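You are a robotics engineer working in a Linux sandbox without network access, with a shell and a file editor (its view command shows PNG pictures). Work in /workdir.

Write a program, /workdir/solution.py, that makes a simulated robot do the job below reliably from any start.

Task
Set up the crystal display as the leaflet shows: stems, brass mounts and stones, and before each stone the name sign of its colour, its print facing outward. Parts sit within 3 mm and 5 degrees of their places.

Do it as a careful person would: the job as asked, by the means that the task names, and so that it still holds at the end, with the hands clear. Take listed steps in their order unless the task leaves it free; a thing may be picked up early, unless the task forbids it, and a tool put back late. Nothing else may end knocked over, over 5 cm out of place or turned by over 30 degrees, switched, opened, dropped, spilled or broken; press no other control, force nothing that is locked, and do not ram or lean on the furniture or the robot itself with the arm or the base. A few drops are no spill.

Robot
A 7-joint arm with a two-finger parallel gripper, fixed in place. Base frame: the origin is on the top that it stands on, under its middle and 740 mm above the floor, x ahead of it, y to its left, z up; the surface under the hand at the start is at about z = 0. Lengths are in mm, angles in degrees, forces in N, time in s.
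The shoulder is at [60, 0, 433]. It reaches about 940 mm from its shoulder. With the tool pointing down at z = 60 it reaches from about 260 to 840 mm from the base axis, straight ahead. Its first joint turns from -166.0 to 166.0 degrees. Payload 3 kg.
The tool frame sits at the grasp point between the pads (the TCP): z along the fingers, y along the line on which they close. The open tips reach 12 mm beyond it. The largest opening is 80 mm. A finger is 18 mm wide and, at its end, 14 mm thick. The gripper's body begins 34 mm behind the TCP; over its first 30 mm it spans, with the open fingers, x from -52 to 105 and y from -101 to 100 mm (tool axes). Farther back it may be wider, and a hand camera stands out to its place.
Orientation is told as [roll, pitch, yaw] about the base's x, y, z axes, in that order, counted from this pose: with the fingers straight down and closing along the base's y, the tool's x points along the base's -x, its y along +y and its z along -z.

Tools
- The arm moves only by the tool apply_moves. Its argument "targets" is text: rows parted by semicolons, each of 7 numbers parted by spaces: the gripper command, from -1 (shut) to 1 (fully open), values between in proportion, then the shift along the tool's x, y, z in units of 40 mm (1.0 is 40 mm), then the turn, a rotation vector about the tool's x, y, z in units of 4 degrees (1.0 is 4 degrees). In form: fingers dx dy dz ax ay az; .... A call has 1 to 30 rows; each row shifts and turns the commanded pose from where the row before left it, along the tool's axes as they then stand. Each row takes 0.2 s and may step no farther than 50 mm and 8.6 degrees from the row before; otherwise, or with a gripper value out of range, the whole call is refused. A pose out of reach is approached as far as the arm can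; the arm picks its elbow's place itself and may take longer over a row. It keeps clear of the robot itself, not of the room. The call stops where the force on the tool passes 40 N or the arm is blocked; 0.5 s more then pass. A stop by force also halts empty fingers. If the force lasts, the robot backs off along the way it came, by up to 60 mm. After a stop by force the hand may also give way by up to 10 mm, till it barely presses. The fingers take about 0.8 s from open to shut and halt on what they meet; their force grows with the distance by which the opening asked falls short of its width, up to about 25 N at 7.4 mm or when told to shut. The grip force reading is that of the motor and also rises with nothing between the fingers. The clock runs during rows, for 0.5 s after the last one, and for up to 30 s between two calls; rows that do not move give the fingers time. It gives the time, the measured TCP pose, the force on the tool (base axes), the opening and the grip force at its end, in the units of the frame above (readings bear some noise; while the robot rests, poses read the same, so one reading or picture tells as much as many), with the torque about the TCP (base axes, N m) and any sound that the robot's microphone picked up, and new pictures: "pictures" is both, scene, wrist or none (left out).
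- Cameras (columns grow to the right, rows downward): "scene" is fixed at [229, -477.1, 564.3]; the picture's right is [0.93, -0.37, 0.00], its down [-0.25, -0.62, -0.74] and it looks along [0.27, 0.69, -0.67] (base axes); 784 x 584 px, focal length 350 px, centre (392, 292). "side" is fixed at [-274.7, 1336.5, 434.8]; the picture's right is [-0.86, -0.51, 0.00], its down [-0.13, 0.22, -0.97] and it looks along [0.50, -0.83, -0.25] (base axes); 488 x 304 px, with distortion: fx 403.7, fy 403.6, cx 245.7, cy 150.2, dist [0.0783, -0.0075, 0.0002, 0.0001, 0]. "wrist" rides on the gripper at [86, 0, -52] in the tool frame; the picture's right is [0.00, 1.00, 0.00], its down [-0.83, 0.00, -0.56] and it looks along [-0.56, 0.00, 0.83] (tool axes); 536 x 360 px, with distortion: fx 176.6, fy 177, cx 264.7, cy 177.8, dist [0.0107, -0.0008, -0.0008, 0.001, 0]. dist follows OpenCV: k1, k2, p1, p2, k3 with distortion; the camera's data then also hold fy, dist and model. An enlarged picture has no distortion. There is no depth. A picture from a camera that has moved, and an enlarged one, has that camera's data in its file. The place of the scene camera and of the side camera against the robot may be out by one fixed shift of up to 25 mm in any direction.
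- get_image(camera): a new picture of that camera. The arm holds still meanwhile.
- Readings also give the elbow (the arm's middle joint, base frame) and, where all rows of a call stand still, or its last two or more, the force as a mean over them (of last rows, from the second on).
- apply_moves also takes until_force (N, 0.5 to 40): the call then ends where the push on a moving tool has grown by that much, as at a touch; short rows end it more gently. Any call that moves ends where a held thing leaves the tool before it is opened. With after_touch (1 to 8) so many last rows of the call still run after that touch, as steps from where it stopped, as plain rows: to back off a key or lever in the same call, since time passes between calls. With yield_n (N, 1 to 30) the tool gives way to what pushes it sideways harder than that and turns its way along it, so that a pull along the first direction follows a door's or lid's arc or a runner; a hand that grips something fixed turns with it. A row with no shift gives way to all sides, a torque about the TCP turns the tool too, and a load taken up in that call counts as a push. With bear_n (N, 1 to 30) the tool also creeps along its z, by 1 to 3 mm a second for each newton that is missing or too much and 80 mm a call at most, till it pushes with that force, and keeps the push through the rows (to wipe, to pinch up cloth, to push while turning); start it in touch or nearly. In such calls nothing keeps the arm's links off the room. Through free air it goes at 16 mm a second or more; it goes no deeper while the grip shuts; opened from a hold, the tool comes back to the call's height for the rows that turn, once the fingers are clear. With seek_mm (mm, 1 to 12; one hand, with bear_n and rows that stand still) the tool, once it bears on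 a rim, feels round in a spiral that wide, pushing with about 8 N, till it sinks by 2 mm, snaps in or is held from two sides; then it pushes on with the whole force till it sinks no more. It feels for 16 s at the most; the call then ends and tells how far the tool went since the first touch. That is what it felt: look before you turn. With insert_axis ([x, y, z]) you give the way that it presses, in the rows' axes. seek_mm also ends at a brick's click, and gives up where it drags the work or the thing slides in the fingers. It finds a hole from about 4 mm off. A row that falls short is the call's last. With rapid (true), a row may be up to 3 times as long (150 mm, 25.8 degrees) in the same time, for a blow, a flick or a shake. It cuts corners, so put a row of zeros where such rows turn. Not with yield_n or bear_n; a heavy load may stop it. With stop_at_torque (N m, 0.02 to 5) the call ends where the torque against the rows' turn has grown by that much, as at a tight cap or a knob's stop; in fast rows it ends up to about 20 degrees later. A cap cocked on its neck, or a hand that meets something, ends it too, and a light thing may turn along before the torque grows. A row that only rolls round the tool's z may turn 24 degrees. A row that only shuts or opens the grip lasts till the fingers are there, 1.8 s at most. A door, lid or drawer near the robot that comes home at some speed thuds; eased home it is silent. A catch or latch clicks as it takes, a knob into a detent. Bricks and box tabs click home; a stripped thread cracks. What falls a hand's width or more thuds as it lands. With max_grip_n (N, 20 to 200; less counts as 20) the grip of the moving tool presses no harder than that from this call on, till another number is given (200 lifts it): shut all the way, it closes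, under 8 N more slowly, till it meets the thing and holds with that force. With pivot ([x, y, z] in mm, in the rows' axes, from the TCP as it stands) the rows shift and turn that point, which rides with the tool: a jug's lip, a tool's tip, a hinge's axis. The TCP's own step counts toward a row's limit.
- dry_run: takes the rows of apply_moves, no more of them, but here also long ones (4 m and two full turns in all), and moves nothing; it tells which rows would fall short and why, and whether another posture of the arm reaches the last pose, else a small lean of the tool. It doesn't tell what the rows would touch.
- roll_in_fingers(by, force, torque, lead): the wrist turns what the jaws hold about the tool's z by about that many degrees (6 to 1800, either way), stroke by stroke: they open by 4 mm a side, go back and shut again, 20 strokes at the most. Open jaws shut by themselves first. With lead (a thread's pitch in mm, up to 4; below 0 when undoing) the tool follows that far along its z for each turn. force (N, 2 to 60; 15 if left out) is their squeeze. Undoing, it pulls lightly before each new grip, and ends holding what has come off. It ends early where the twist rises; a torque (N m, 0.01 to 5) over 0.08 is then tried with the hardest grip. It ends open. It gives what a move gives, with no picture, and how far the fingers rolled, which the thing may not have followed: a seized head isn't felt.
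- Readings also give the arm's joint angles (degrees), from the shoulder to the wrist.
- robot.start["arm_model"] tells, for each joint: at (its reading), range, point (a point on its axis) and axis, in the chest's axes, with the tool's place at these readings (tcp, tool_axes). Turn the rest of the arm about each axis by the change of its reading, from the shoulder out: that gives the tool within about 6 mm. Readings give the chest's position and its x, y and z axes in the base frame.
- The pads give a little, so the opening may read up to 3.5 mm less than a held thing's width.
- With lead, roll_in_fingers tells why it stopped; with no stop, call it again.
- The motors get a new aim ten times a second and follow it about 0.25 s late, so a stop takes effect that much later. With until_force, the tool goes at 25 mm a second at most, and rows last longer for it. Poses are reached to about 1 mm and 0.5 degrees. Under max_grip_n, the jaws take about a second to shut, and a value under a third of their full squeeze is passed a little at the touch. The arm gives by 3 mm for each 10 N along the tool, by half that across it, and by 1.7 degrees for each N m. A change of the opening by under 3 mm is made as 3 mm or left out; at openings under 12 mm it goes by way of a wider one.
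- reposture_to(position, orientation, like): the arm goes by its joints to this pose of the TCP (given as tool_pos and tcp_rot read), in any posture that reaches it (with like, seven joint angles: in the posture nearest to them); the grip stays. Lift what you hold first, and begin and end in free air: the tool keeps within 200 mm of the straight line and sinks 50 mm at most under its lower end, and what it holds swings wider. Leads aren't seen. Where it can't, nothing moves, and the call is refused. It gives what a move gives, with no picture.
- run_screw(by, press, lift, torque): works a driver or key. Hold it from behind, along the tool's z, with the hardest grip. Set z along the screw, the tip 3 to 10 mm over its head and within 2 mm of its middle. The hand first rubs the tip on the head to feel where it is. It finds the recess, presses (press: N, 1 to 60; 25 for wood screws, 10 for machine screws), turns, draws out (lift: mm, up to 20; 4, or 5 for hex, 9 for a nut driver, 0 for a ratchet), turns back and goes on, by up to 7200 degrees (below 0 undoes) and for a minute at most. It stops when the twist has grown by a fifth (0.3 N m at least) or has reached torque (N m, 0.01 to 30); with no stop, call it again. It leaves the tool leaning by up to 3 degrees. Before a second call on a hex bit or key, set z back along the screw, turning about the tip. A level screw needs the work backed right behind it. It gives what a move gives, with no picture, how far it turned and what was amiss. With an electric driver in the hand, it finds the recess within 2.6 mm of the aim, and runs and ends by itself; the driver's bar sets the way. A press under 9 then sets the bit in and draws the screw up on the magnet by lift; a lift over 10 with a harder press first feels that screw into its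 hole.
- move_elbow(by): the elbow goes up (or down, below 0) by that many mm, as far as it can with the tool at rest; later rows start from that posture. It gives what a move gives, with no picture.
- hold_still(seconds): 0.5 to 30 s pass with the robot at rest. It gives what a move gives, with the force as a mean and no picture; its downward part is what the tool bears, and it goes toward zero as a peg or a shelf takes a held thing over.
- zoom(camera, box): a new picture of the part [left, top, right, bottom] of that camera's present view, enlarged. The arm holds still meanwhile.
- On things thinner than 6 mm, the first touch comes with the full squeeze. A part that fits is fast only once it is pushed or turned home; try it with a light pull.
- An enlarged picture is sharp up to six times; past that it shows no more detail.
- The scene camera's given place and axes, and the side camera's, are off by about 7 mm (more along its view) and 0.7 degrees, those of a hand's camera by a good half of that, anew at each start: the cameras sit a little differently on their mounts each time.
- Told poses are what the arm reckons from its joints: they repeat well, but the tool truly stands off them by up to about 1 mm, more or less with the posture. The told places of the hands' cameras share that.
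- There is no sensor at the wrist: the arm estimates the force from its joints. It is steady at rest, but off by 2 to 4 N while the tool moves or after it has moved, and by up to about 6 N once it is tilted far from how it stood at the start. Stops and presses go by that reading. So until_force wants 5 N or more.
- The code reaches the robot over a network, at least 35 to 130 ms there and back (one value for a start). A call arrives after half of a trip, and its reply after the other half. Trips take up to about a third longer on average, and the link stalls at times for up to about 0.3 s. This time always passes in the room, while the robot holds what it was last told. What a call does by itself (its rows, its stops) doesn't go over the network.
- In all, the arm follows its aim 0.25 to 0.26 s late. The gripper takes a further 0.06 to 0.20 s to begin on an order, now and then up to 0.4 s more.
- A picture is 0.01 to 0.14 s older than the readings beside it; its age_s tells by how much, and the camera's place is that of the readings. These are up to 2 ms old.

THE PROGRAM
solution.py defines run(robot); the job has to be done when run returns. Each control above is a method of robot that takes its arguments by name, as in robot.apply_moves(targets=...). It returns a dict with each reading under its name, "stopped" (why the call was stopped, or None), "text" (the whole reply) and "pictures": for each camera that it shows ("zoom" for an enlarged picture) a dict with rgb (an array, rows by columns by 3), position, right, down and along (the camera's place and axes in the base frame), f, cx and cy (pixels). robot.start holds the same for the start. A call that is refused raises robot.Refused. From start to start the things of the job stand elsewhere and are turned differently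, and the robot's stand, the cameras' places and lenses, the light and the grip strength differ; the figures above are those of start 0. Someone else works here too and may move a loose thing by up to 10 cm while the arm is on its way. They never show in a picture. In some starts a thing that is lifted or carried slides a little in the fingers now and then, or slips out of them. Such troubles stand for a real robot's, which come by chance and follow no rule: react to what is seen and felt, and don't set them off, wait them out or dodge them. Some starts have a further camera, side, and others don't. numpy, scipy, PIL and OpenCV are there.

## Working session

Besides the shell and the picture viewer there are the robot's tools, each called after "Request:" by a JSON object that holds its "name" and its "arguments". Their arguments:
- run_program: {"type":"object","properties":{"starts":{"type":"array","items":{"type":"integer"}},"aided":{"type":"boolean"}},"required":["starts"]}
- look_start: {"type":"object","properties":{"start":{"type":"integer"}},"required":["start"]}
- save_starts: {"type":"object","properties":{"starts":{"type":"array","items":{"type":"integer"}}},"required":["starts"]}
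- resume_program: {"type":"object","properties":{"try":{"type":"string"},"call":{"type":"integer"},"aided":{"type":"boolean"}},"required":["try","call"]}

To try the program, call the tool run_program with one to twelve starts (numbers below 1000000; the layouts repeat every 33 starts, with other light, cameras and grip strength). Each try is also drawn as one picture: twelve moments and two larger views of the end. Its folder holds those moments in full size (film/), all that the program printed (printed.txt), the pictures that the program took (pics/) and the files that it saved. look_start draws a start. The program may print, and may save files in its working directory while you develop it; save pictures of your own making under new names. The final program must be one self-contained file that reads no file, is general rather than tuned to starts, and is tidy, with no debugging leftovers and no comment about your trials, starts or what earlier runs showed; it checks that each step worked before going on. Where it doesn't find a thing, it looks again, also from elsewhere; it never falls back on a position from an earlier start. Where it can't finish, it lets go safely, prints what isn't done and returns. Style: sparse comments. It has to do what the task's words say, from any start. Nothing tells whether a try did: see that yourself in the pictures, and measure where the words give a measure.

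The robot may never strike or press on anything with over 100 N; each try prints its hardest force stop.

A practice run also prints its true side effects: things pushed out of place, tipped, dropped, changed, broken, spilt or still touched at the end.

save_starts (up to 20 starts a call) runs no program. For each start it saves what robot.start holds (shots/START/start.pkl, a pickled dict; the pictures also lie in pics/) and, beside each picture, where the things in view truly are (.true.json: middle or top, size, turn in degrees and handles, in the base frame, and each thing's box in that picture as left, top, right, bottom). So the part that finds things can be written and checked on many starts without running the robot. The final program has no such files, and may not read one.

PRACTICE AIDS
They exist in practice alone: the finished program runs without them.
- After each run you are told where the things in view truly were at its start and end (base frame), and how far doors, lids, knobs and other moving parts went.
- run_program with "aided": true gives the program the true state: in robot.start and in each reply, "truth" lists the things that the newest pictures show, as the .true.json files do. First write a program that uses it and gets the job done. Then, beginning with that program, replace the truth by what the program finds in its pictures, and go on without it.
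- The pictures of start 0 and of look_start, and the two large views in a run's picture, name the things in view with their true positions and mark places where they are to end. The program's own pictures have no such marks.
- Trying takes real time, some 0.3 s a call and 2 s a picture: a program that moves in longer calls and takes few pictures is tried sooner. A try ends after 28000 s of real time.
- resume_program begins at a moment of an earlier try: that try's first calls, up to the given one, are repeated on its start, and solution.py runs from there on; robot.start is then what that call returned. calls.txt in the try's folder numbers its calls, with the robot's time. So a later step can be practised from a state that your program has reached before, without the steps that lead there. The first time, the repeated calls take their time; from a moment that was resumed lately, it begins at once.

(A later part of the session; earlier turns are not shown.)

```bash
cd /workdir && wc -l src/*.py && cat mk.sh
```

```text
   161 src/10_kin.py
   129 src/20_view.py
   237 src/30_shapes.py
   151 src/40_fit.py
   108 src/45_layout.py
   345 src/47_scene.py
    37 src/48_leaflet.py
   212 src/50_plan.py
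   287 src/55_grasp.py
    81 src/60_arm.py
   375 src/70_job.py
   446 src/80_build.py
   277 src/90_run.py
  2846 total
#!/bin/sh
cd /workdir; cat src/*.py dev/log.py dev/truthlog.py dev/log2.py $1 > solution.py; python -m pyflakes solution.py 2>/dev/null | grep -v -E 'redefinition|multiple imports'; python -c "import ast;ast.parse(open('solution.py').read())"
```

```bash
cd /workdir && cat src/80_build.py
```

```text
# ---------------------------------------------------------------- carrying parts

PADS = np.array([(x, 0, z) for x in (-8, -4, 0, 4, 8) for z in (-5, 3, 11)], float)


def next_try(tried, spread):
    """The likeliest offset of a seat, given those at which the part did not go in."""
    spots = np.stack(np.meshgrid(*[np.linspace(-3, 3, 25)] * 2), -1).reshape(-1, 2)
    belief = np.exp(-0.5 * ((spots / spread) ** 2).sum(1))
    for spot in tried:
        belief *= 1 - 0.97 * np.exp(-(np.linalg.norm(spots - spot, axis=1) / 0.8) ** 6)
    return spots[belief.argmax()]


class Handler(Surveyor):
    """Takes parts up and sets them down."""

    def source(self, part):
        load, blocks = balls_of(part.shape, part.T), self.scene.blocks(part)
        lifts = np.arange(0, 40.0, 2)
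        clear = hand_gaps([pose(z * Z) for z in lifts], load, blocks) > 1
        return Site(self.scene, part, part.T, max(lifts[clear.argmax()] + 6, 11), 7.0, avoid=self.failed)

    def target(self, part, holder, seat):
        T = holder.T @ seat if holder else seat
        depth = holder.shape.height - seat[2, 3] if holder else 0.0
        return Site(self.scene, part, T, depth + HOVER, 4.0, T[:3, 3] + depth * Z, self.failed)

    def plan(self, part, holder, seat):
        """The best transfer; if either end of a fallen part will do for its top, it is left with the better one."""
        plans, either = [], (part.kind.name == 'stem' or part.unread) and lean_of(part.T) > 40
        for T in [part.T] + [part.T @ part.shape.over(X)] * bool(either):
            part.T = T
            plans.append((plan_transfer(self.source(part), self.target(part, holder, seat), self.arm.q), T))
        plan, part.T = min(plans, key=lambda p: p[0].cost if p[0] else np.inf)
        return plan

    def avoid(self, visit):
        """Makes a tool pose that did not work less welcome, or rules it out if the arm fell short of it."""
        self.failed.append((visit.at, np.inf if self.arm.short else 4.0))

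    def locate(self, part, spread):
        view = self.arm.look(np.r_[part.points + spread, part.points - spread], 1.3)
        if part.holder:
            self.check_seat(part.root, view)
            found, overlap = self.measure(part, [view]), 0.0
        else:
            found = self.refit(part, [view], (spread, spread, spread))
            overlap = overlap_of(part.shape, found.T, [Backdrop(self.scene, view, part)])
        if found.score > FOUND or convincing(found.score, overlap):
            part.T = found.T
        elif found.seen > 0.3:
            raise Missing(part)

    def grasp(self, part, plan):
        arm, visit, planned = self.arm, plan.take, part.T
        arm.open_to(plan.grip.width + 14)
        self.travel(visit.q_empty)
        view = arm.look()
        if any([self.miss(view), self.notice(view)]):
            raise Trouble('things have been moved')
        for T, spread, step in ((visit.empty[0], 6, 20), (visit.at, 3, 3.5)):
            self.locate(part, spread)
            goal = part.T @ inv(planned) @ T
            if part.kind.round and lean_of(planned) < 30:
                goal = shifted(T, apply(part.T - planned, plan.grip.spot))
            if not arm.slide(goal, step, until_force=10) and arm.miss(goal) > 2.5:
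                self.avoid(visit)
                arm.slide(visit.empty[0])
                arm.slide(visit.empty[1])
                raise Missing(part) if not part.holder else Trouble('the hand met something at the %s' % part)
        arm.settle(goal, 0.6, 2)
        tips = apply(arm.T, frame(-9, 9, 0, 0, 12))[:, 2].min() - part.points[:, 2].min()
        if 0 < tips < 3.5 and lean_of(planned) > 30:
            arm.slide(shifted(arm.T, (0.2 - tips) * Z), step=1)
        arm.open_to(0)
        self.grip, held = plan.grip, inv(arm.T) @ part.T
        if not self.gripping():
            self.avoid(visit)
            self.let_go(visit)
            raise Missing(part) if not part.holder else Trouble('the fingers missed the %s' % part)
        return self.squared(held, plan.held)

    @staticmethod
    def squared(held, planned):
        """The pads centre a part between them and turn it to their faces."""
        spin = rotvec(held[:3, :3] @ planned[:3, :3].T)
        if abs(spin).max() > 8:
            spin = np.zeros(3)
        return pose([held[0, 3], planned[1, 3], held[2, 3]], turn(Y, spin[1]) @ planned[:3, :3])

    def let_go(self, visit):
        arm = self.arm
        self.part = None
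        arm.open_to(max(arm.opening, self.grip.width) + 8)
        offset = arm.T[:3, 3] - visit.at[:3, 3]
        for T in visit.empty:
            arm.slide(pose(T[:3, 3] + offset, arm.T[:3, :3]))

    def take(self, part, plan):
        arm, visit = self.arm, plan.take
        self.held = self.taken = self.grasp(part, plan)
        self.meant = plan.held
        offset = arm.T[:3, 3] - visit.at[:3, 3]
        for T in visit.loaded:
            arm.slide(pose(T[:3, 3] + offset, arm.T[:3, :3]), step=10, until_force=25)
            if not self.gripping():
                arm.open_to(0)
            if arm.opening < min(3.0, self.grip.width / 2):
                self.avoid(visit)
                arm.slide(shifted(visit.loaded[-1], offset), until_force=15)
                if not part.holder:
                    raise Missing(part)
                self.locate(part, 3)
                raise Trouble('the %s stayed behind' % part)
        part.holder = part.seat = None
        self.part = part

    def hold_in(self, views):
        """Measures how the part lies in the fingers; tells whether it seems to have slid or swung."""
        shape, tool = self.part.shape, self.arm.T
        for view in views:
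            view.carry(tool @ inv(view.tool))
        down = unit(np.cross(np.cross(tool[:3, 1], -Z), tool[:3, 1]))
        pads = pose(tool[:3, 3], np.stack([np.cross(tool[:3, 1], down), tool[:3, 1], down], 1))

        def refined(T):
            return fit(shape, T, views, ways_in(tool, T, range(6)), (2, 1, 2, 1, 2, 2), (),
                       (0.5, 0.4, 0.6, 0.4, 0.7, 1), True)

        def merit(found):
            pinched = min(b.moved(found.T).distance(apply(tool, PADS)).min() for b in shape.blocks) < 0
            return (found.score - 0.2) * np.sqrt(found.length) * pinched

        best = kept = refined(tool @ self.taken)
        starts = [(4, 0), (13, 0), (22, 0), (31, 0), (3, 10), (3, -10), (4, 22), (4, -22), (16, 15), (16, -15)]
        for sag, swing in starts[:1 if kept.score > 0.72 else None]:
            T = pads @ pose(sag * Z, turn(Y, swing)) @ inv(pads) @ tool @ self.taken
            aside = 1 + sag / 15 + 3 * bool(swing)
            found = refined(fit(shape, T, views, ways_in(pads, T, [0, 1, 2, 4]), (aside, 0.7, 5.5, 7), (),
                                (aside / 7, 0.4, 3, 3), True).T)
            if found.score > kept.score + 0.1 and merit(found) > merit(best):
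                best = found
        self.held, self.part.T = inv(tool) @ best.T, best.T
        return best is not kept

    def looks_aside(self):
        """Pictures of the held part against two other backgrounds."""
        arm, start, views = self.arm, self.arm.T, []
        blocks = self.scene.blocks(self.part) + self.scene.room
        for side, rise in ((1, 0.4), (-1, 1.6)):
            way = moved(start, np.outer(np.arange(0, 13, 2), side * start[:3, 1] + rise * Z))
            gap = free_gaps(way, self.balls(), blocks)
            arm.slide(way[(np.minimum.accumulate(gap) >= min(gap[0], 3)).sum() - 1], until_force=8)
            self.check_grip()
            views.append(arm.look(np.r_[self.part.points, apply(arm.T @ self.taken, self.part.shape.points)], 1.5))
            arm.slide(start, until_force=8)
        return views

    def square_up(self, mouth):
        """Stands a sign that is seen edge-on on the wood beside its slot, which levels it and tells how low it hangs."""
        arm, blocks = self.arm, self.scene.blocks(self.part, *self.scene.things[1:])
        sides = moved(mouth, np.outer((8, -8), unit(mouth[:3, 1] * [1, 1, 0])))
        beside = sides[free_gaps(sides, self.balls(), blocks).argmax()]
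        if self.dab(shifted(beside, HOVER * Z), mouth[2, 3] - 8) is not None and arm.stopped:
            arm.slide(shifted(beside, -10 * Z), step=0.8, until_force=12)
            self.taken = self.held @ pose((mouth - arm.T)[2, 3] * Z)
        arm.slide(shifted(arm.T, 14 * Z), step=5)
        views = self.looks_aside() + [arm.look(apply(arm.T @ self.taken, SIGN.shape.points), 1.6)]
        for view in views:
            view.carry(arm.T @ inv(view.tool))
        T = fit_corners(arm.T @ self.taken, views)
        self.part.T = fit(SIGN.shape, T, views, FREE[:4], (1, 1, 1, 1), (), (0.4, 0.5, 0.3, 0.3), True).T
        self.held = self.taken = inv(arm.T) @ self.part.T

    def check_seat(self, holder, view):
        """Measures where the holder stands, which may lean in its own seat."""
        root = holder.root
        found = fit(root.shape, root.T, [view], FREE[[0, 1, 2, 5]], (3, 3, 2, 1), self.scene.blocks(root))
        if found.score < FOUND and found.seen > 0.12:
            self.find_again(root)
            raise Trouble('the base or a rack has been moved')
        root.T = found.T
        if holder is not root:
            found = self.measure(holder, [view])
            if found.score < FOUND - 0.1 and found.seen > 0.3:
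                raise Missing(holder)
            holder.T = found.T

    def measure(self, part, views):
        """The fit of a seated part; from one view it is taken to be upright unless it clearly leans."""
        shape, home, single = part.shape, part.home, len(views) == 1
        blocks = self.scene.blocks(part, *[p for p in self.scene.parts if p.holder is part and p is self.part])
        level = fit(shape, home, views, FREE[:3], (2, 2, 1), blocks, (0.6, 0.6, 0.2))
        if single and level.score > 0.62:
            return level
        if part.kind is SIGN:
            play = 8 if part.holder is self.scene.base else 14
            found = fit(shape, home, views, FREE[[0, 1, 2, 4]], (play / 12, 1.2, 0.6, play), blocks, (0.3, 0.5, 0.2, 4))
        else:
            foot = pose(home[:3, 3] * [1, 1, 0] + 22 * Z)
            T = fit(shape, home, views, ways_in(foot, home, [3, 4]), (5, 5), blocks).T
            found = fit(shape, T, views, FREE, (2, 2, 2, 4, 4, 4), blocks, (1, 1, 1, 2, 2, 2))
            ray = views[0].eye - apply(found.T, shape.middle)
            sunk = max(0.0, apply(home - found.T, shape.middle)[2]) * single
            found = found._replace(T=shifted(found.T, sunk * ray / ray[2]))
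        return found if found.score > level.score + (0.12 if single else -0.05 * (part.kind is SIGN)) else level

    def line_up(self, holder, seat, doubt):
        """Brings the part to just over its seat."""
        arm, part, asides = self.arm, self.part, []
        for _ in range(4):
            site = self.target(part, holder, seat)
            visit = site.visit(self.grip, self.held, arm.q)
            if not visit and abs(apply(self.held - self.meant, part.shape.points)).max() < 2.5:
                visit = site.visit(self.grip, self.meant, arm.q)
            if not visit:
                raise Trouble('the %s sits too awkwardly in the fingers' % part)
            self.travel(visit.q_loaded)
            for last in (False, True):
                view = arm.look(np.r_[apply(arm.T @ self.held, part.shape.points), site.seat + ring(35, 0, 8),
                                      [site.seat * [1, 1, 0] + BASE_TOP * Z]])
                if not self.grip.edge_on and ((doubt and not asides) or self.hold_in(asides + [view])):
                    asides = self.looks_aside()
                    if self.hold_in(asides):
                        self.taken = self.held
                        if holder:
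                            break
                if holder:
                    self.check_seat(holder, view)
                if last or not holder:
                    return visit
                goal = shifted(site.T @ upright(0, 0, 0, visit.turn) @ inv(self.held),
                               site.rise * Z + self.target(part, holder, seat).seat - site.seat)
                arm.slide(goal, step=10, until_force=8)
                self.check_grip()
        raise Trouble('the %s keeps sliding in the fingers' % part)

    def dab(self, aim, floor):
        """Lowers the part from a pose till it meets something or the tool is down at the floor."""
        arm = self.arm
        if not arm.slide(aim, step=6, until_force=8) and arm.miss(aim) > 3:
            return None
        arm.settle(aim)
        start = arm.T
        arm.slide(shifted(start, (floor - start[2, 3]) * Z), step=0.6, until_force=6)
        self.check_grip()
        return start

    def feel_in(self, mouth, home, tries):
        """Dabs the part down around where its seat should be, till it goes home."""
        arm, tried, rim = self.arm, [], mouth[2, 3]
        across = unit(np.cross(Z, mouth[:3, 1]))
        axes = np.stack([across, np.cross(Z, across)])
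        if self.grip.perches and self.dab(shifted(mouth, 5 * across + 3 * Z), rim - 4) is not None:
            rim = arm.T[2, 3] + 0.3
            arm.slide(shifted(arm.T, 2.5 * Z), step=2.5)
        for _ in range(tries):
            aim = shifted(mouth, next_try(tried, (1.1, 0.7)) @ axes + (rim + 2 - mouth[2, 3]) * Z)
            start = self.dab(aim, rim - 3.5)
            if start is None or (arm.short and rim - arm.T[2, 3] < 2.5):
                break
            tried.append(axes @ (start - mouth)[:3, 3])
            if rim - arm.T[2, 3] > 1.6:
                rim = max(rim - 1.2, arm.T[2, 3] + 1)
                if self.push_home(home):
                    return home[2, 3] - arm.T[2, 3] < 4.5
            arm.slide(shifted(arm.T, max(rim + 2 - arm.T[2, 3], 2) * Z), step=2.5)
        return False

    def aims(self, holder, seat, visit):
        """The tool's poses with the part at the mouth of its seat and home in it."""
        home = (holder.home @ seat if holder else seat) @ upright(0, 0, 0, visit.turn) @ inv(self.held)
        return shifted(home, self.target(self.part, holder, seat).seat - (home @ self.held)[:3, 3]), home

    def put(self, holder, seat):
        arm, part = self.arm, self.part
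        part.trials += 1
        for tries in (3, 4, 7) if self.grip.edge_on else (6, 14):
            visit = self.line_up(holder, seat, tries > 6)
            if holder and self.grip.edge_on:
                self.square_up(self.aims(holder, seat, visit)[0])
            mouth, home = self.aims(holder, seat, visit)
            if not holder:
                arm.slide(shifted(home, 10 * Z), step=6, until_force=8)
                arm.slide(shifted(home, -20 * Z), step=1.5, until_force=6)
                break
            if self.feel_in(mouth, home, tries):
                break
            self.avoid(visit)
            arm.slide(shifted(mouth, HOVER * Z), step=6)
        else:
            raise Trouble('the %s does not go in' % part)
        self.check_grip()
        arm.slide(shifted(arm.T, 0.5 * Z))
        part.holder, part.seat, part.local, part.trials = holder, seat if holder else None, seat, 0
        self.let_go(visit)
        if lean_of(seat) > 30:
            self.forget(part)
        elif not holder:
            self.locate(part, 8)
        else:
            self.confirm(part, [arm.look(part.points, 1.6)])

    def push_home(self, home):
        """Lowers the part in its seat; tells whether it went down without jamming."""
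        arm, drop, start = self.arm, self.grip.drop, self.arm.T
        floor = home[2, 3] + (2 if drop else -6)
        for force in (7, 15):
            arm.slide(shifted(arm.T, (floor - arm.T[2, 3]) * Z), step=0.6, until_force=force)
            off = (home - arm.T)[:3, 3]
            jammed = arm.stopped and -off[2] > 2.5 + drop * self.grip.perches
            if jammed and arm.miss(start) < 2:
                break
            if np.hypot(*off[:2]) > 1.5:
                arm.slide(shifted(arm.T, off * [1, 1, 0] * (1 - 0.8 / np.hypot(*off[:2])) + 0.5 * Z), step=1.5)
            if not jammed:
                return True
        return False

    def sits(self, part, views):
        """Whether the views show a part in its seat, rather than askew or riding high; None if it isn't there."""
        shape, found = part.shape, self.measure(part, views)
        if part.kind.name != 'stone':
            blocks = self.scene.blocks(part)
            low = fit(shape, found.T, views, FREE[:3], (2, 2, 1), blocks, (0.6, 0.6, 0.2), True)
            high = fit(shape, shifted(part.home, 6 * Z), views, FREE[:5], (2, 2, 4, 12, 6), blocks,
                       (0.6, 1, 3, 8, 3), True)
            if high.score > max(low.score + 0.04, FOUND) and apply(high.T - part.home, shape.middle)[2] > 1.8:
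                part.T = high.T
                return False
        if found.score < FOUND:
            return None
        part.T = found.T
        off = np.linalg.norm(apply(found.T - part.home, shape.middle))
        return part.kind is SIGN or (off < 2.4 and lean_of(found.T) < 3.5)

    def view_again(self, parts, views):
        """Adds a slanting view of some seated parts, unlike the others, which are brought into line with it."""
        root, before = parts[0].root, parts[0].root.T
        pts = np.concatenate([np.r_[p.points, p.middle * [1, 1, 0] + ring(50, root.shape.height, 8)] for p in parts])
        fronts = [side * p.T[:3, 0] for p in parts if p.kind is SIGN for side in (-1, 1)[:2 - p.unread]]
        aslant = facing(*fronts) if fronts else lambda sight: 6 * shortfall(angle(sight, -Z), 40)
        novel = unlike([pts.mean(0) - v.eye for v in views])
        view = self.see(pts, 240, lambda sight: aslant(sight) + novel(sight))
        self.check_seat(root, view)
        for other in views:
            other.carry(root.T @ inv(before))
        views.append(view)

    def confirm(self, part, views):
        """Makes sure of a seated part, with further views if need be; a sign seen edge-on looks like its slot."""
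        colour, verdict = part.colour, None
        for more in range(4):
            if more:
                self.view_again([part], views)
            if more and part.kind is SIGN:
                self.read_sign(part, views[-1:])
                turned = np.trace(part.T[:3, :3].T @ part.home[:3, :3]) < 0
                if part.unread and (turned or more == 1):
                    continue
                if turned or part.colour != colour:
                    verdict = False
                    break
            if len(views) > (part.kind is SIGN):
                verdict = self.sits(part, views[-3:])
                if verdict:
                    return
        if verdict is None:
            raise Missing(part)
        part.seat = part.local
        raise Askew(part)

    def straighten(self, sign):
        """Stands a sign upright that leans in its slot."""
        gain = 1.2
        for allowed in (1.2, 1.5, 1.7, 1.9, 1.9, 1.9):
            sway = sign.sway
            plan = np.linalg.norm(sway) > allowed and plan_righting(self.scene, sign, gain, self.arm.q, self.rng)
            if plan:
                self.stroke(sign, *plan)
                self.confirm(sign, [])
                gain = 0.4 * gain if sign.sway @ sway < 0 else min(1.6 * gain, 1.2)

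    def nudge(self, visit, shift, force):
        """Moves a gripped part sideways in its seat and lets go; tells how far the hand went."""
        arm, start = self.arm, self.arm.T
        for share in (0.5, 1):
            arm.slide(shifted(start, share * shift), step=0.7, until_force=force)
        arm.settle(shifted(start, shift), 0.5, 2)
        went = (arm.T - start)[:3, 3] * [1, 1, 0]
        self.let_go(visit)
        return went

    def centre(self, stone):
        """Takes up the play if it has left a stone to one side of its place."""
        here = self.source(stone)
        plan = np.linalg.norm(stone.offset) > 1.9 and plan_transfer(here, here, self.arm.q)
        if plan:
            held = self.grasp(stone, plan)
            stone.T = self.arm.T @ held
            self.nudge(plan.take, -0.8 * stone.offset, 8)
            self.confirm(stone, [self.arm.look(stone.points, 1.6)])

    def drag(self, handle, shift):
        """Pulls the base or the sign rack along by a sign that stands in it."""
        holder, plan = handle.holder, self.plan_drag(handle, shift)
        if not plan:
            raise Trouble('found no way to move the base or a rack')
        self.grasp(handle, plan)
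        went = self.nudge(plan.leave, shift, 35)
        holder.T, holder.drift = shifted(holder.T, went), holder.drift + went
        self.see_rack(holder, 45, lambda: along(-Z, 50))

    def stroke(self, part, q, poses):
        """Sets the shut fingers at a part and moves it along."""
        arm, (_, first, last, end) = self.arm, poses
        arm.open_to(0)
        self.travel(q)
        if arm.slide(shifted(first, 12 * Z), until_force=8):
            arm.settle(shifted(first, 12 * Z), 0.5, 3)
            arm.slide(shifted(first, -5 * pressed(part) * Z), step=1.5, until_force=6)
        if arm.miss(first) < 6:
            begin = arm.T
            arm.slide(shifted(begin, -1.8 * pressed(part) * Z), step=1)
            goal = shifted(arm.T, (last - first + begin - arm.T)[:3, 3] * [1, 1, 0])
            if arm.slide(goal, step=4, until_force=12) and part.holder:
                arm.settle(goal, 0.4, 3)
            part.T = shifted(part.T, (arm.T - begin)[:3, 3])
        arm.slide(shifted(arm.T, 4 * Z), step=2)
        arm.slide(shifted(arm.T, (end - last)[:3, 3] - 4 * Z))

    def push(self, part, far=False):
        """Moves a loose part that can't be gripped toward the open; tells whether there was a way."""
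        plan = plan_push(self.scene, part, self.arm.q, self.rng, far)
        if plan:
            self.stroke(part, *plan)
            self.forget(part)
        return bool(plan)

    def plan_drag(self, handle, shift):
        source = self.source(handle)
        with self.scene.supposing({handle.holder: shifted(handle.holder.T, shift)}):
            return plan_transfer(source, self.source(handle), self.arm.q)
```

```bash
cd /workdir && cat src/90_run.py src/40_fit.py
```

```text
# ---------------------------------------------------------------- the job

class Place:
    """A seat of the display, with the part that belongs into it."""

    def __init__(self, kind, colour, seat, below=None):
        self.kind, self.colour, self.seat, self.below = kind, colour, seat, below
        self.part = None


def places_of(design):
    """Signs, stems, mounts and stones; within each step the order leaves the hand most room."""
    signs = [Place(SIGN, colour, pose((SLOT_X, y, BASE_TOP - SIGN.depth))) for (colour, _), y in zip(design, PLACES)]
    stems = [Place(STEMS[n], None, pose((HOLE_X, y, BASE_TOP - STEMS[n].depth))) for (_, n), y in zip(design, PLACES)]
    mounts = [Place(MOUNT, None, pose((0, 0, p.kind.shape.height - MOUNT.depth)), p) for p in stems]
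    stones = [Place(STONES[c], c, pose((0, 0, MOUNT.shape.height - STONES[c].depth)), p)
              for (c, _), p in zip(design, mounts)]
    rising = np.argsort([n for _, n in design], kind='stable')
    return ([signs[k] for k in (2, 0, 4, 1, 3)] + [stems[k] for k in rising[::-1]]
            + [mounts[k] for k in rising] + [stones[k] for k in rising])


class Builder(Handler):
    """Builds the display, clearing the way and mending mishaps as it goes."""

    places = ()

    def holder(self, place):
        return place.below.part if place.below else self.scene.base

    def spare(self, kind, colour):
        used = [p.part for p in self.places]
        return [p for p in self.scene.parts if p.kind is kind and p.colour == colour and p not in used]

    def clearings(self, part):
        """Two roomy spots on the mat within easy reach."""
        pts = mat_grid(self.scene.table, 0, 25.0, 70).reshape(-1, 3)
        room, spots = roominess(self.scene, part, pts), []
        for k in np.argsort(0.04 * np.linalg.norm(pts - part.middle, axis=1) - room)[:300]:
            if len(spots) < 2 and room[k] > 45 and all(np.linalg.norm(pts[k] - s) > 120 for s in spots):
                spots.append(pts[k])
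        return spots

    def parking(self, part):
        """Holders and seats where a part can be stood up in between, the roomiest first."""
        scene = self.scene
        rack, seats = {'sign': (scene.sign_rack, SIGN_SEATS), 'stem': (scene.stem_rack, STEM_SEATS)}.get(
            part.kind.name, (None, None))
        if not rack:
            return [(None, upright(*s, yaw)) for s in self.clearings(part) for yaw in (0, 25)]
        others = [b for p in scene.parts for b in p.blocks]
        seats = [s for s in seats if min(b.distance(apply(rack.T @ s, 28 * Z)) for b in others) > 12]
        seats.sort(key=lambda s: abs(np.linalg.norm((rack.T @ s)[:2, 3]) - 480))
        return [(rack, s @ upright(0, 0, 0, t)) for s in seats for t in (0, 180)[:1 + (rack is scene.sign_rack)]]

    def bedding(self, part, leans):
        """Poses a little over the clearings in which a part can be let go to lie there."""
        beds = []
        for R, spot, yaw in itertools.product(leans, self.clearings(part), self.rng.permutation(every(45))):
            T = upright(*spot, yaw) @ pose(R=R) @ pose(-part.shape.middle)
            beds.append((None, shifted(T, (14 - apply(T, part.shape.points)[:, 2].min()) * Z)))
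        return beds

    def move(self, part, plan, holder, seat):
        self.take(part, plan)
        self.vacate(part)
        self.put(holder, seat)
        return True

    def vacate(self, part):
        for place in self.places:
            if place.part and place.part.rests_on(part):
                place.part = None

    def park(self, part, options, onward=None):
        """Sets a part down at the first option that it can be taken to and where the onward test holds."""
        for holder, seat in options:
            plan = self.plan(part, holder, seat)
            with self.scene.supposing({part: (holder, seat)}):
                good = plan and (not onward or onward())
            if good:
                return self.move(part, plan, holder, seat)
        return False

    def rescue(self, part, onward):
        """Stands up a part that has fallen, or else brings it to where that is easier."""
        beds = self.bedding(part, [part.T[:3, :3] if lean_of(part.T) < 125 else turn(Y, 95)])
        return (self.park(part, self.parking(part), onward) or self.park(part, self.parking(part))
                or self.park(part, beds[:8], onward) or self.park(part, beds)
                or (not part.holder and self.push(part)))

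    def dig_out(self, part, onward=None):
        """Parks a part, or else the nearest one that may be in the way."""
        parts = self.scene.parts
        near = [p for p in parts if p is not part and np.linalg.norm(p.middle - part.middle) < 140
                and (not p.holder or part.fallen) and not any(q.holder is p for q in parts)]
        near.sort(key=lambda p: np.linalg.norm(p.middle - part.middle) + 100 * bool(p.holder))
        return (self.park(part, self.parking(part), onward) or any(self.park(p, self.parking(p)) for p in near)
                or (not part.holder and self.push(part, far=True)))

    def make_room(self):
        """Moves those loose parts beforehand that signs and stems would shut in."""
        scene = self.scene
        for part in [p for p in scene.parts if not p.holder and scene.base.blocks[0].distance(p.middle) < 110]:
            for _ in range(3):
                with scene.supposing(self.furnished()):
                    spots = self.parking(part)[:2]
                    free = any(plan and plan.cost < 7.5 for plan in (self.plan(part, *s) for s in spots))
                if free or part not in scene.parts or not self.attempt(self.dig_out, part):
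                    break

    def furnished(self):
        """Signs and stems as they will stand in the base."""
        moves = {}
        for place in self.places:
            spare = [p for p in self.spare(place.kind, place.colour) if p not in moves]
            if spare and not place.below and not place.part:
                moves[spare[0]] = self.scene.base, place.seat
        return moves

    def shift_for(self, holder, works):
        """A sign to pull at and a small shift of its holder after which the test holds."""
        scene = self.scene
        handles = sorted((p for p in scene.parts if p.holder is holder and p.kind is SIGN),
                         key=lambda p: np.linalg.norm(p.local[:2, 3]))
        others = [b for t in scene.things + scene.parts if t.root is not holder for b in t.blocks] + STAND[1:2]
        rim = balls_of(holder.shape, holder.T)
        away = unit((holder.middle - SHOULDER) * [1, 1, 0])
        for length, heading in itertools.product((30, 42), (0, 30, -30, 60, -60, 90, -90, 120, -120, 150, -150, 180)):
            shift = length * turn(Z, heading) @ away - holder.drift
            if hand_gaps([pose(shift * part) for part in (0.5, 1)], rim, others).min() > 5:
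                with scene.supposing({holder: shifted(holder.T, shift)}):
                    good = works()
                handle = good and next((h for h in handles if self.plan_drag(h, shift)), None)
                if handle:
                    return handle, shift
        return None, None

    def reach_sign(self, part, place):
        """Makes way for a sign that can't go straight into its slot."""
        scene = self.scene

        def direct():
            return self.plan(part, scene.base, place.seat)

        if self.park(part, self.parking(part), direct):
            return True
        for holder in (scene.sign_rack, scene.base):
            handle, shift = self.shift_for(holder, direct)
            if handle:
                self.drag(handle, shift)
                return True
        return self.dig_out(part, direct)

    def fill(self, place):
        """One move toward filling a place; tells whether any could be made."""
        holder, part = self.holder(place), self.part
        if not part:
            return self.fetch(place, holder)
        if part.kind is not place.kind or part.colour != place.colour or part.trials > 1:
            return self.set_down()
        self.put(holder, place.seat)
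        place.part = part
        if part.kind.name == 'stone':
            self.centre(part)
        return True

    def fetch(self, place, holder):
        """Takes up a part for a place, a fallen one first, or else makes way for that."""
        def direct():
            return self.plan(part, holder, place.seat)

        parts = self.spare(place.kind, place.colour)
        if not parts:
            return self.search(place.kind, place.colour)
        parts.sort(key=lambda p: (p.holder is not holder, not p.fallen, p.root is self.scene.base,
                                  np.linalg.norm(p.middle - holder.middle)))
        for part in parts:
            plan = direct()
            if plan:
                self.take(part, plan)
                return True
            if part.fallen and self.rescue(part, direct):
                return True
        for part in parts:
            if self.reach_sign(part, place) if part.kind is SIGN and not part.fallen else self.dig_out(part, direct):
                return True
        return False

    def set_down(self):
        """Frees the hand: stands the part up somewhere or, failing that, lays it on the mat."""
        part = self.part
        part.T = self.arm.T @ self.held
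        leans = [turn(Y, tilt) @ DOWN @ self.held[:3, :3] for tilt in (0, -25, 25, -45, 45)]
        leans.sort(key=lambda R: abs(lean_of(R) - 90))
        for holder, seat in self.parking(part) * (part.trials < 3) + self.bedding(part, leans):
            if self.target(part, holder, seat).visit(self.grip, self.held, self.arm.q):
                self.put(holder, seat)
                return True
        return False

    def attempt(self, action, *args):
        """Runs a step; after a mishap it corrects the scene and tells that another try is worth it."""
        going = True
        try:
            going = action(*args)
        except Trouble as trouble:
            print('Trouble:', trouble)
            if isinstance(trouble, Mishap):
                self.vacate(trouble.part)
            if isinstance(trouble, Missing):
                self.forget(trouble.part)
        self.recover()
        return going

    def complete(self, places):
        """Fills the places of one step, coming back to those that did not work at first."""
        for _ in range(3):
            for place in places:
                for _ in range(12):
                    if place.part or not self.holder(place) or not self.attempt(self.fill, place):
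                        break

    def build(self):
        self.places = places_of(self.take_stock())
        signs, *steps = [self.places[k:k + len(PLACES)] for k in range(0, len(self.places), len(PLACES))]
        self.make_room()
        signs.sort(key=self.urgency)
        for again in range(3):
            self.complete(signs)
            if not again:
                self.attempt(self.inspect)
                self.complete(signs)
            for places in steps:
                self.complete(places)
            self.attempt(self.inspect)
            if all(place.part for place in self.places):
                return

    def urgency(self, place):
        """Signs go first if they are shut in or are best gripped by their ends; the middle one leads."""
        plans = [self.plan(p, self.scene.base, place.seat) for p in self.spare(SIGN, place.colour)]
        if not any(plans):
            return 1
        return 2 * (plans[0].grip.width < 20 and place.seat[1, 3] != 0)

    def inspect(self):
        """Checks every sign and the top of every column, and straightens the signs."""
        tops = [p.part for p in self.places if p.part and not any(q.below is p and q.part for q in self.places)]
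        for y in (-90, 0, 90):
            near, views = [p for p in tops if abs((inv(self.scene.base.T) @ p.T)[1, 3] - y) < 50], []
            for _ in range(2 if near else 0):
                self.view_again(near, views)
            for part in near:
                self.attempt(self.confirm, part, list(views))
        for place in self.places:
            if place.kind is SIGN and place.part:
                self.attempt(self.straighten, place.part)

    def finish(self):
        if self.part:
            self.attempt(self.set_down)
        self.arm.slide(shifted(self.arm.T, max(0, 320 - self.arm.T[2, 3]) * Z), until_force=10)
        for place in self.places:
            if not place.part:
                print('Not done:', Thing(place.kind.shape, place.seat, place.kind, place.colour))


def run(robot):
    builder = Builder(robot)
    try:
        builder.build()
    except Trouble as trouble:
        print('Not done:', trouble)
    builder.finish()


# ---------------------------------------------------------------- fitting shapes to edges

FREE = np.eye(6)


class Edges:
    """The visible edges of a shape in one view."""

    def __init__(self, shape, T, view, blocks=()):
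        eye = apply(inv(T), view.eye)
        spacing = max(shape.radius / 40, 4 * np.linalg.norm(eye - shape.middle) / view.focal[0])
        own, way, weight = shape.outline(eye, spacing)
        pts = apply(T, own)
        keep = view.sees(pts, blocks) & (pts[:, 2] > -5)
        self.view, self.own, self.weight, pts = view, own[keep], weight[keep], pts[keep]
        self.whole = weight.sum()
        self.uv = view.project(pts)
        self.along = unit(view.project(apply(T, self.own + 0.05 * way[keep])) - self.uv)
        self.normal = self.along[:, ::-1] * [1, -1]
        slope = np.stack([((view.project(pts + 0.05 * T[:3, k]) - self.uv) * self.normal).sum(1) / 0.05
                          for k in range(3)], 1)
        self.jacobian = np.c_[slope, np.radians(np.cross(self.own, slope))]

    def contrast(self, step, count):
        """Edge strength across each edge point, at steps from -count to count."""
        across = np.arange(-count - 1, count + 2)[:, None] * step * self.normal[:, None] + self.uv[:, None]
        colour = sum(self.view.sample(across + t * self.along[:, None]) for t in (-1.5, 0, 1.5)) / 3
        level = ndimage.uniform_filter1d(np.linalg.norm(colour, axis=-1), 11, mode='nearest')
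        return np.linalg.norm(colour[:, 2:] - colour[:, :-2], axis=-1) / (level[:, 1:-1] + 40)

    def offsets(self, reach):
        """Offset in pixels to the best edge within reach, and its strength from 0 to 1."""
        count = int(np.ceil(reach)) + 1
        g = self.contrast(1.0, count)
        mid = g[:, 1:-1]
        peaks = np.where((mid >= g[:, :-2]) & (mid > g[:, 2:]), strength(mid), 0)
        k = (peaks * np.exp(-0.5 * (np.arange(1 - count, count) / reach) ** 2)).argmax(1)
        i = np.arange(len(g))
        a, b, c = g[i, k], g[i, k + 1], g[i, k + 2]
        return k + 1 - count + np.clip(0.5 * (a - c) / np.minimum(a - 2 * b + c, -1e-6), -0.5, 0.5), peaks[i, k]


def strength(contrast):
    return contrast ** 2 / (contrast ** 2 + 0.07 ** 2)


class Fit(NamedTuple):
    T: np.ndarray
    score: float
    seen: float
    length: float = 0.0


def edges_in(shape, T, views, blocks, lengthwise):
    edges = [e for e in (Edges(shape, T, v, blocks) for v in views) if len(e.uv) > 3]
    for e in edges if lengthwise else ():
        telling = abs(e.jacobian[:, 2]) + 0.01
        e.weight = e.weight * (0.5 + 0.5 * telling / np.average(telling, weights=e.weight))
    return edges


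def search(edges, ways, spread, rng):
    """The step within the spread that lays the most edge points on edges."""
    tables, slopes = [], []
    for e in edges:
        J = e.jacobian @ ways.T
        step = max(1.0, np.linalg.norm(J * spread, axis=1).max() * 1.3 / 24)
        table = ndimage.gaussian_filter1d(strength(e.contrast(step, 24)), 0.7)
        tables.append((table - 0.5 * table.mean(1, keepdims=True)) * e.weight[:, None])
        slopes.append(J / step)
    every = max(1, sum(map(len, tables)) // 350)
    table, J = np.concatenate(tables)[::every], np.concatenate(slopes)[::every]
    table = table / np.concatenate([e.weight for e in edges])[::every].sum()
    steps = np.r_[np.zeros((1, len(spread))), rng.uniform(-1, 1, (400 * len(spread), len(spread)))]
    for k in range(5):
        at = np.clip(np.rint(steps * spread @ J.T).astype(int) + 24, 0, 48)
        score = table[np.arange(len(table)), at].sum(1) - 0.02 * (steps ** 2).mean(1)
        best = steps[np.argsort(-score)[:max(3, 24 >> k)]]
        near = np.repeat(best, 360 // len(best), 0)
        steps = np.r_[best, np.clip(near + rng.normal(0, 0.2 * 0.55 ** k, near.shape), -1.1, 1.1)]
    return best[0] * spread


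def fit(shape, T, views, ways, spread, blocks=(), trust=None, lengthwise=False):
    """Moves a shape along the given twists, by up to about the spread, onto the edges in the views.

    With lengthwise, the few edges that tell where it is along its own axis count as much as the rest."""
    ways, spread = np.array(ways, float), np.array(spread, float)
    stiff = 1 / np.array(spread if trust is None else trust, float) ** 2
    rng, total = np.random.default_rng(0), np.zeros(len(spread))
    for scale in (1, 0.3, 0.1):
        edges = edges_in(shape, T, views, blocks, lengthwise)
        if not edges or max(abs(e.jacobian @ ways.T * spread * scale).max() for e in edges) < 2.5:
            break
        step = search(edges, ways, spread * scale, rng)
        T, total = T @ twist(step @ ways), total + step
    for reach in (3.0, 2.0, 1.5, 1.5):
        edges = edges_in(shape, T, views, blocks, lengthwise)
        if not edges:
            return Fit(T, 0.0, 0.0)
        J = np.concatenate([e.jacobian for e in edges]) @ ways.T
        weight = np.concatenate([e.weight for e in edges])
        off, sure = np.concatenate([e.offsets(reach) for e in edges], 1)
        step = np.zeros(len(spread))
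        for _ in range(3):
            w = weight / weight.mean() * sure / (1 + ((off - J @ step) / (0.4 * reach)) ** 2) / 4
            step = np.linalg.solve(J.T * w @ J + np.diag(stiff), J.T * w @ off - stiff * total)
        T, total = T @ twist(step @ ways), total + step
    score = weight @ (sure * np.exp(-0.5 * ((off - J @ step) / 1.2) ** 2)) / weight.sum()
    return Fit(T, score, weight.sum() / np.mean([e.whole for e in edges]), weight.sum())


def fit_corners(T, views):
    """Moves a sign that is seen edge-on along its length, till its corners lie on edges that all the views show."""
    spots = np.array([(0, y, z) for y in (-24.8, 24.8) for z in (0.2, 33.8)])
    spots = spots[~SIGN.shape.hides(apply(inv(T), views[0].eye), spots)]
    along, up, swing = np.mgrid[-12:12.1:0.25, -1.5:1.6:0.25, -2:2.1:0.5].reshape(3, -1, 1, 1)
    pts, marks = apply(T, spots + along * Y + up * Z + np.radians(swing) * np.cross(X, spots)), []
    for view in views:
        image = cv2.blur(view.smooth, (7, 1))
        step = np.roll(image, 1, 0) - np.roll(image, -1, 0)
        short = np.linalg.norm([step, 1.5 * (step - cv2.blur(step, (31, 1)))], axis=3).min(0)
        edge = strength(1.6 * short / (np.linalg.norm(cv2.blur(image, (1, 11)), axis=2) + 40))
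        marks.append(view.sample(view.project(pts), ndimage.gaussian_filter1d(edge, 1.2, 0)))
    doubt = 0.045 * np.log(1 + along ** 2) + 0.06 * up ** 2 + 0.04 * swing ** 2
    k = (np.min(marks, 0).sum(1) - doubt.ravel()).argmax()
    return T @ pose([0, along.flat[k], up.flat[k]], turn(X, swing.flat[k]))


def calibrate(views, poses, error, blocks):
    """The camera's error on its mount and the base's pose, from views in which the base was fitted."""
    terms = []
    for view, T in zip(views, poses):
        e = Edges(BASE, T, view, blocks)
        off, sure = e.offsets(1.5)
        terms.append((e, e.uv + off[:, None] * e.normal, np.sqrt(sure * e.weight / e.weight.mean())))
    start = upright(*poses[0][:2, 3], 0, yaw_of(poses[0]))

    def residuals(v):
        out = [v[:3] / 6, v[3:6] / 0.8, v[9:] / 0.4]
        for (e, uv, w), slack in zip(terms, v[9:].reshape(-1, 3)):
            pts = apply(start @ upright(*v[6:8], 0, v[8]), e.own) + slack
            miss = ((e.view.mount(twist(v[:6])).project(pts) - uv) * e.normal).sum(1)
            out.append(0.4 * w * np.arctan(miss))
        return np.concatenate(out)

    v = np.r_[error[:3, 3], rotvec(error[:3, :3]), np.zeros(3), np.ravel([T[:3, 3] - start[:3, 3] for T in poses])]
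    v = optimize.least_squares(residuals, v, method='lm', max_nfev=3000).x
    return twist(v[:6]), start @ upright(*v[6:8], 0, v[8])
```

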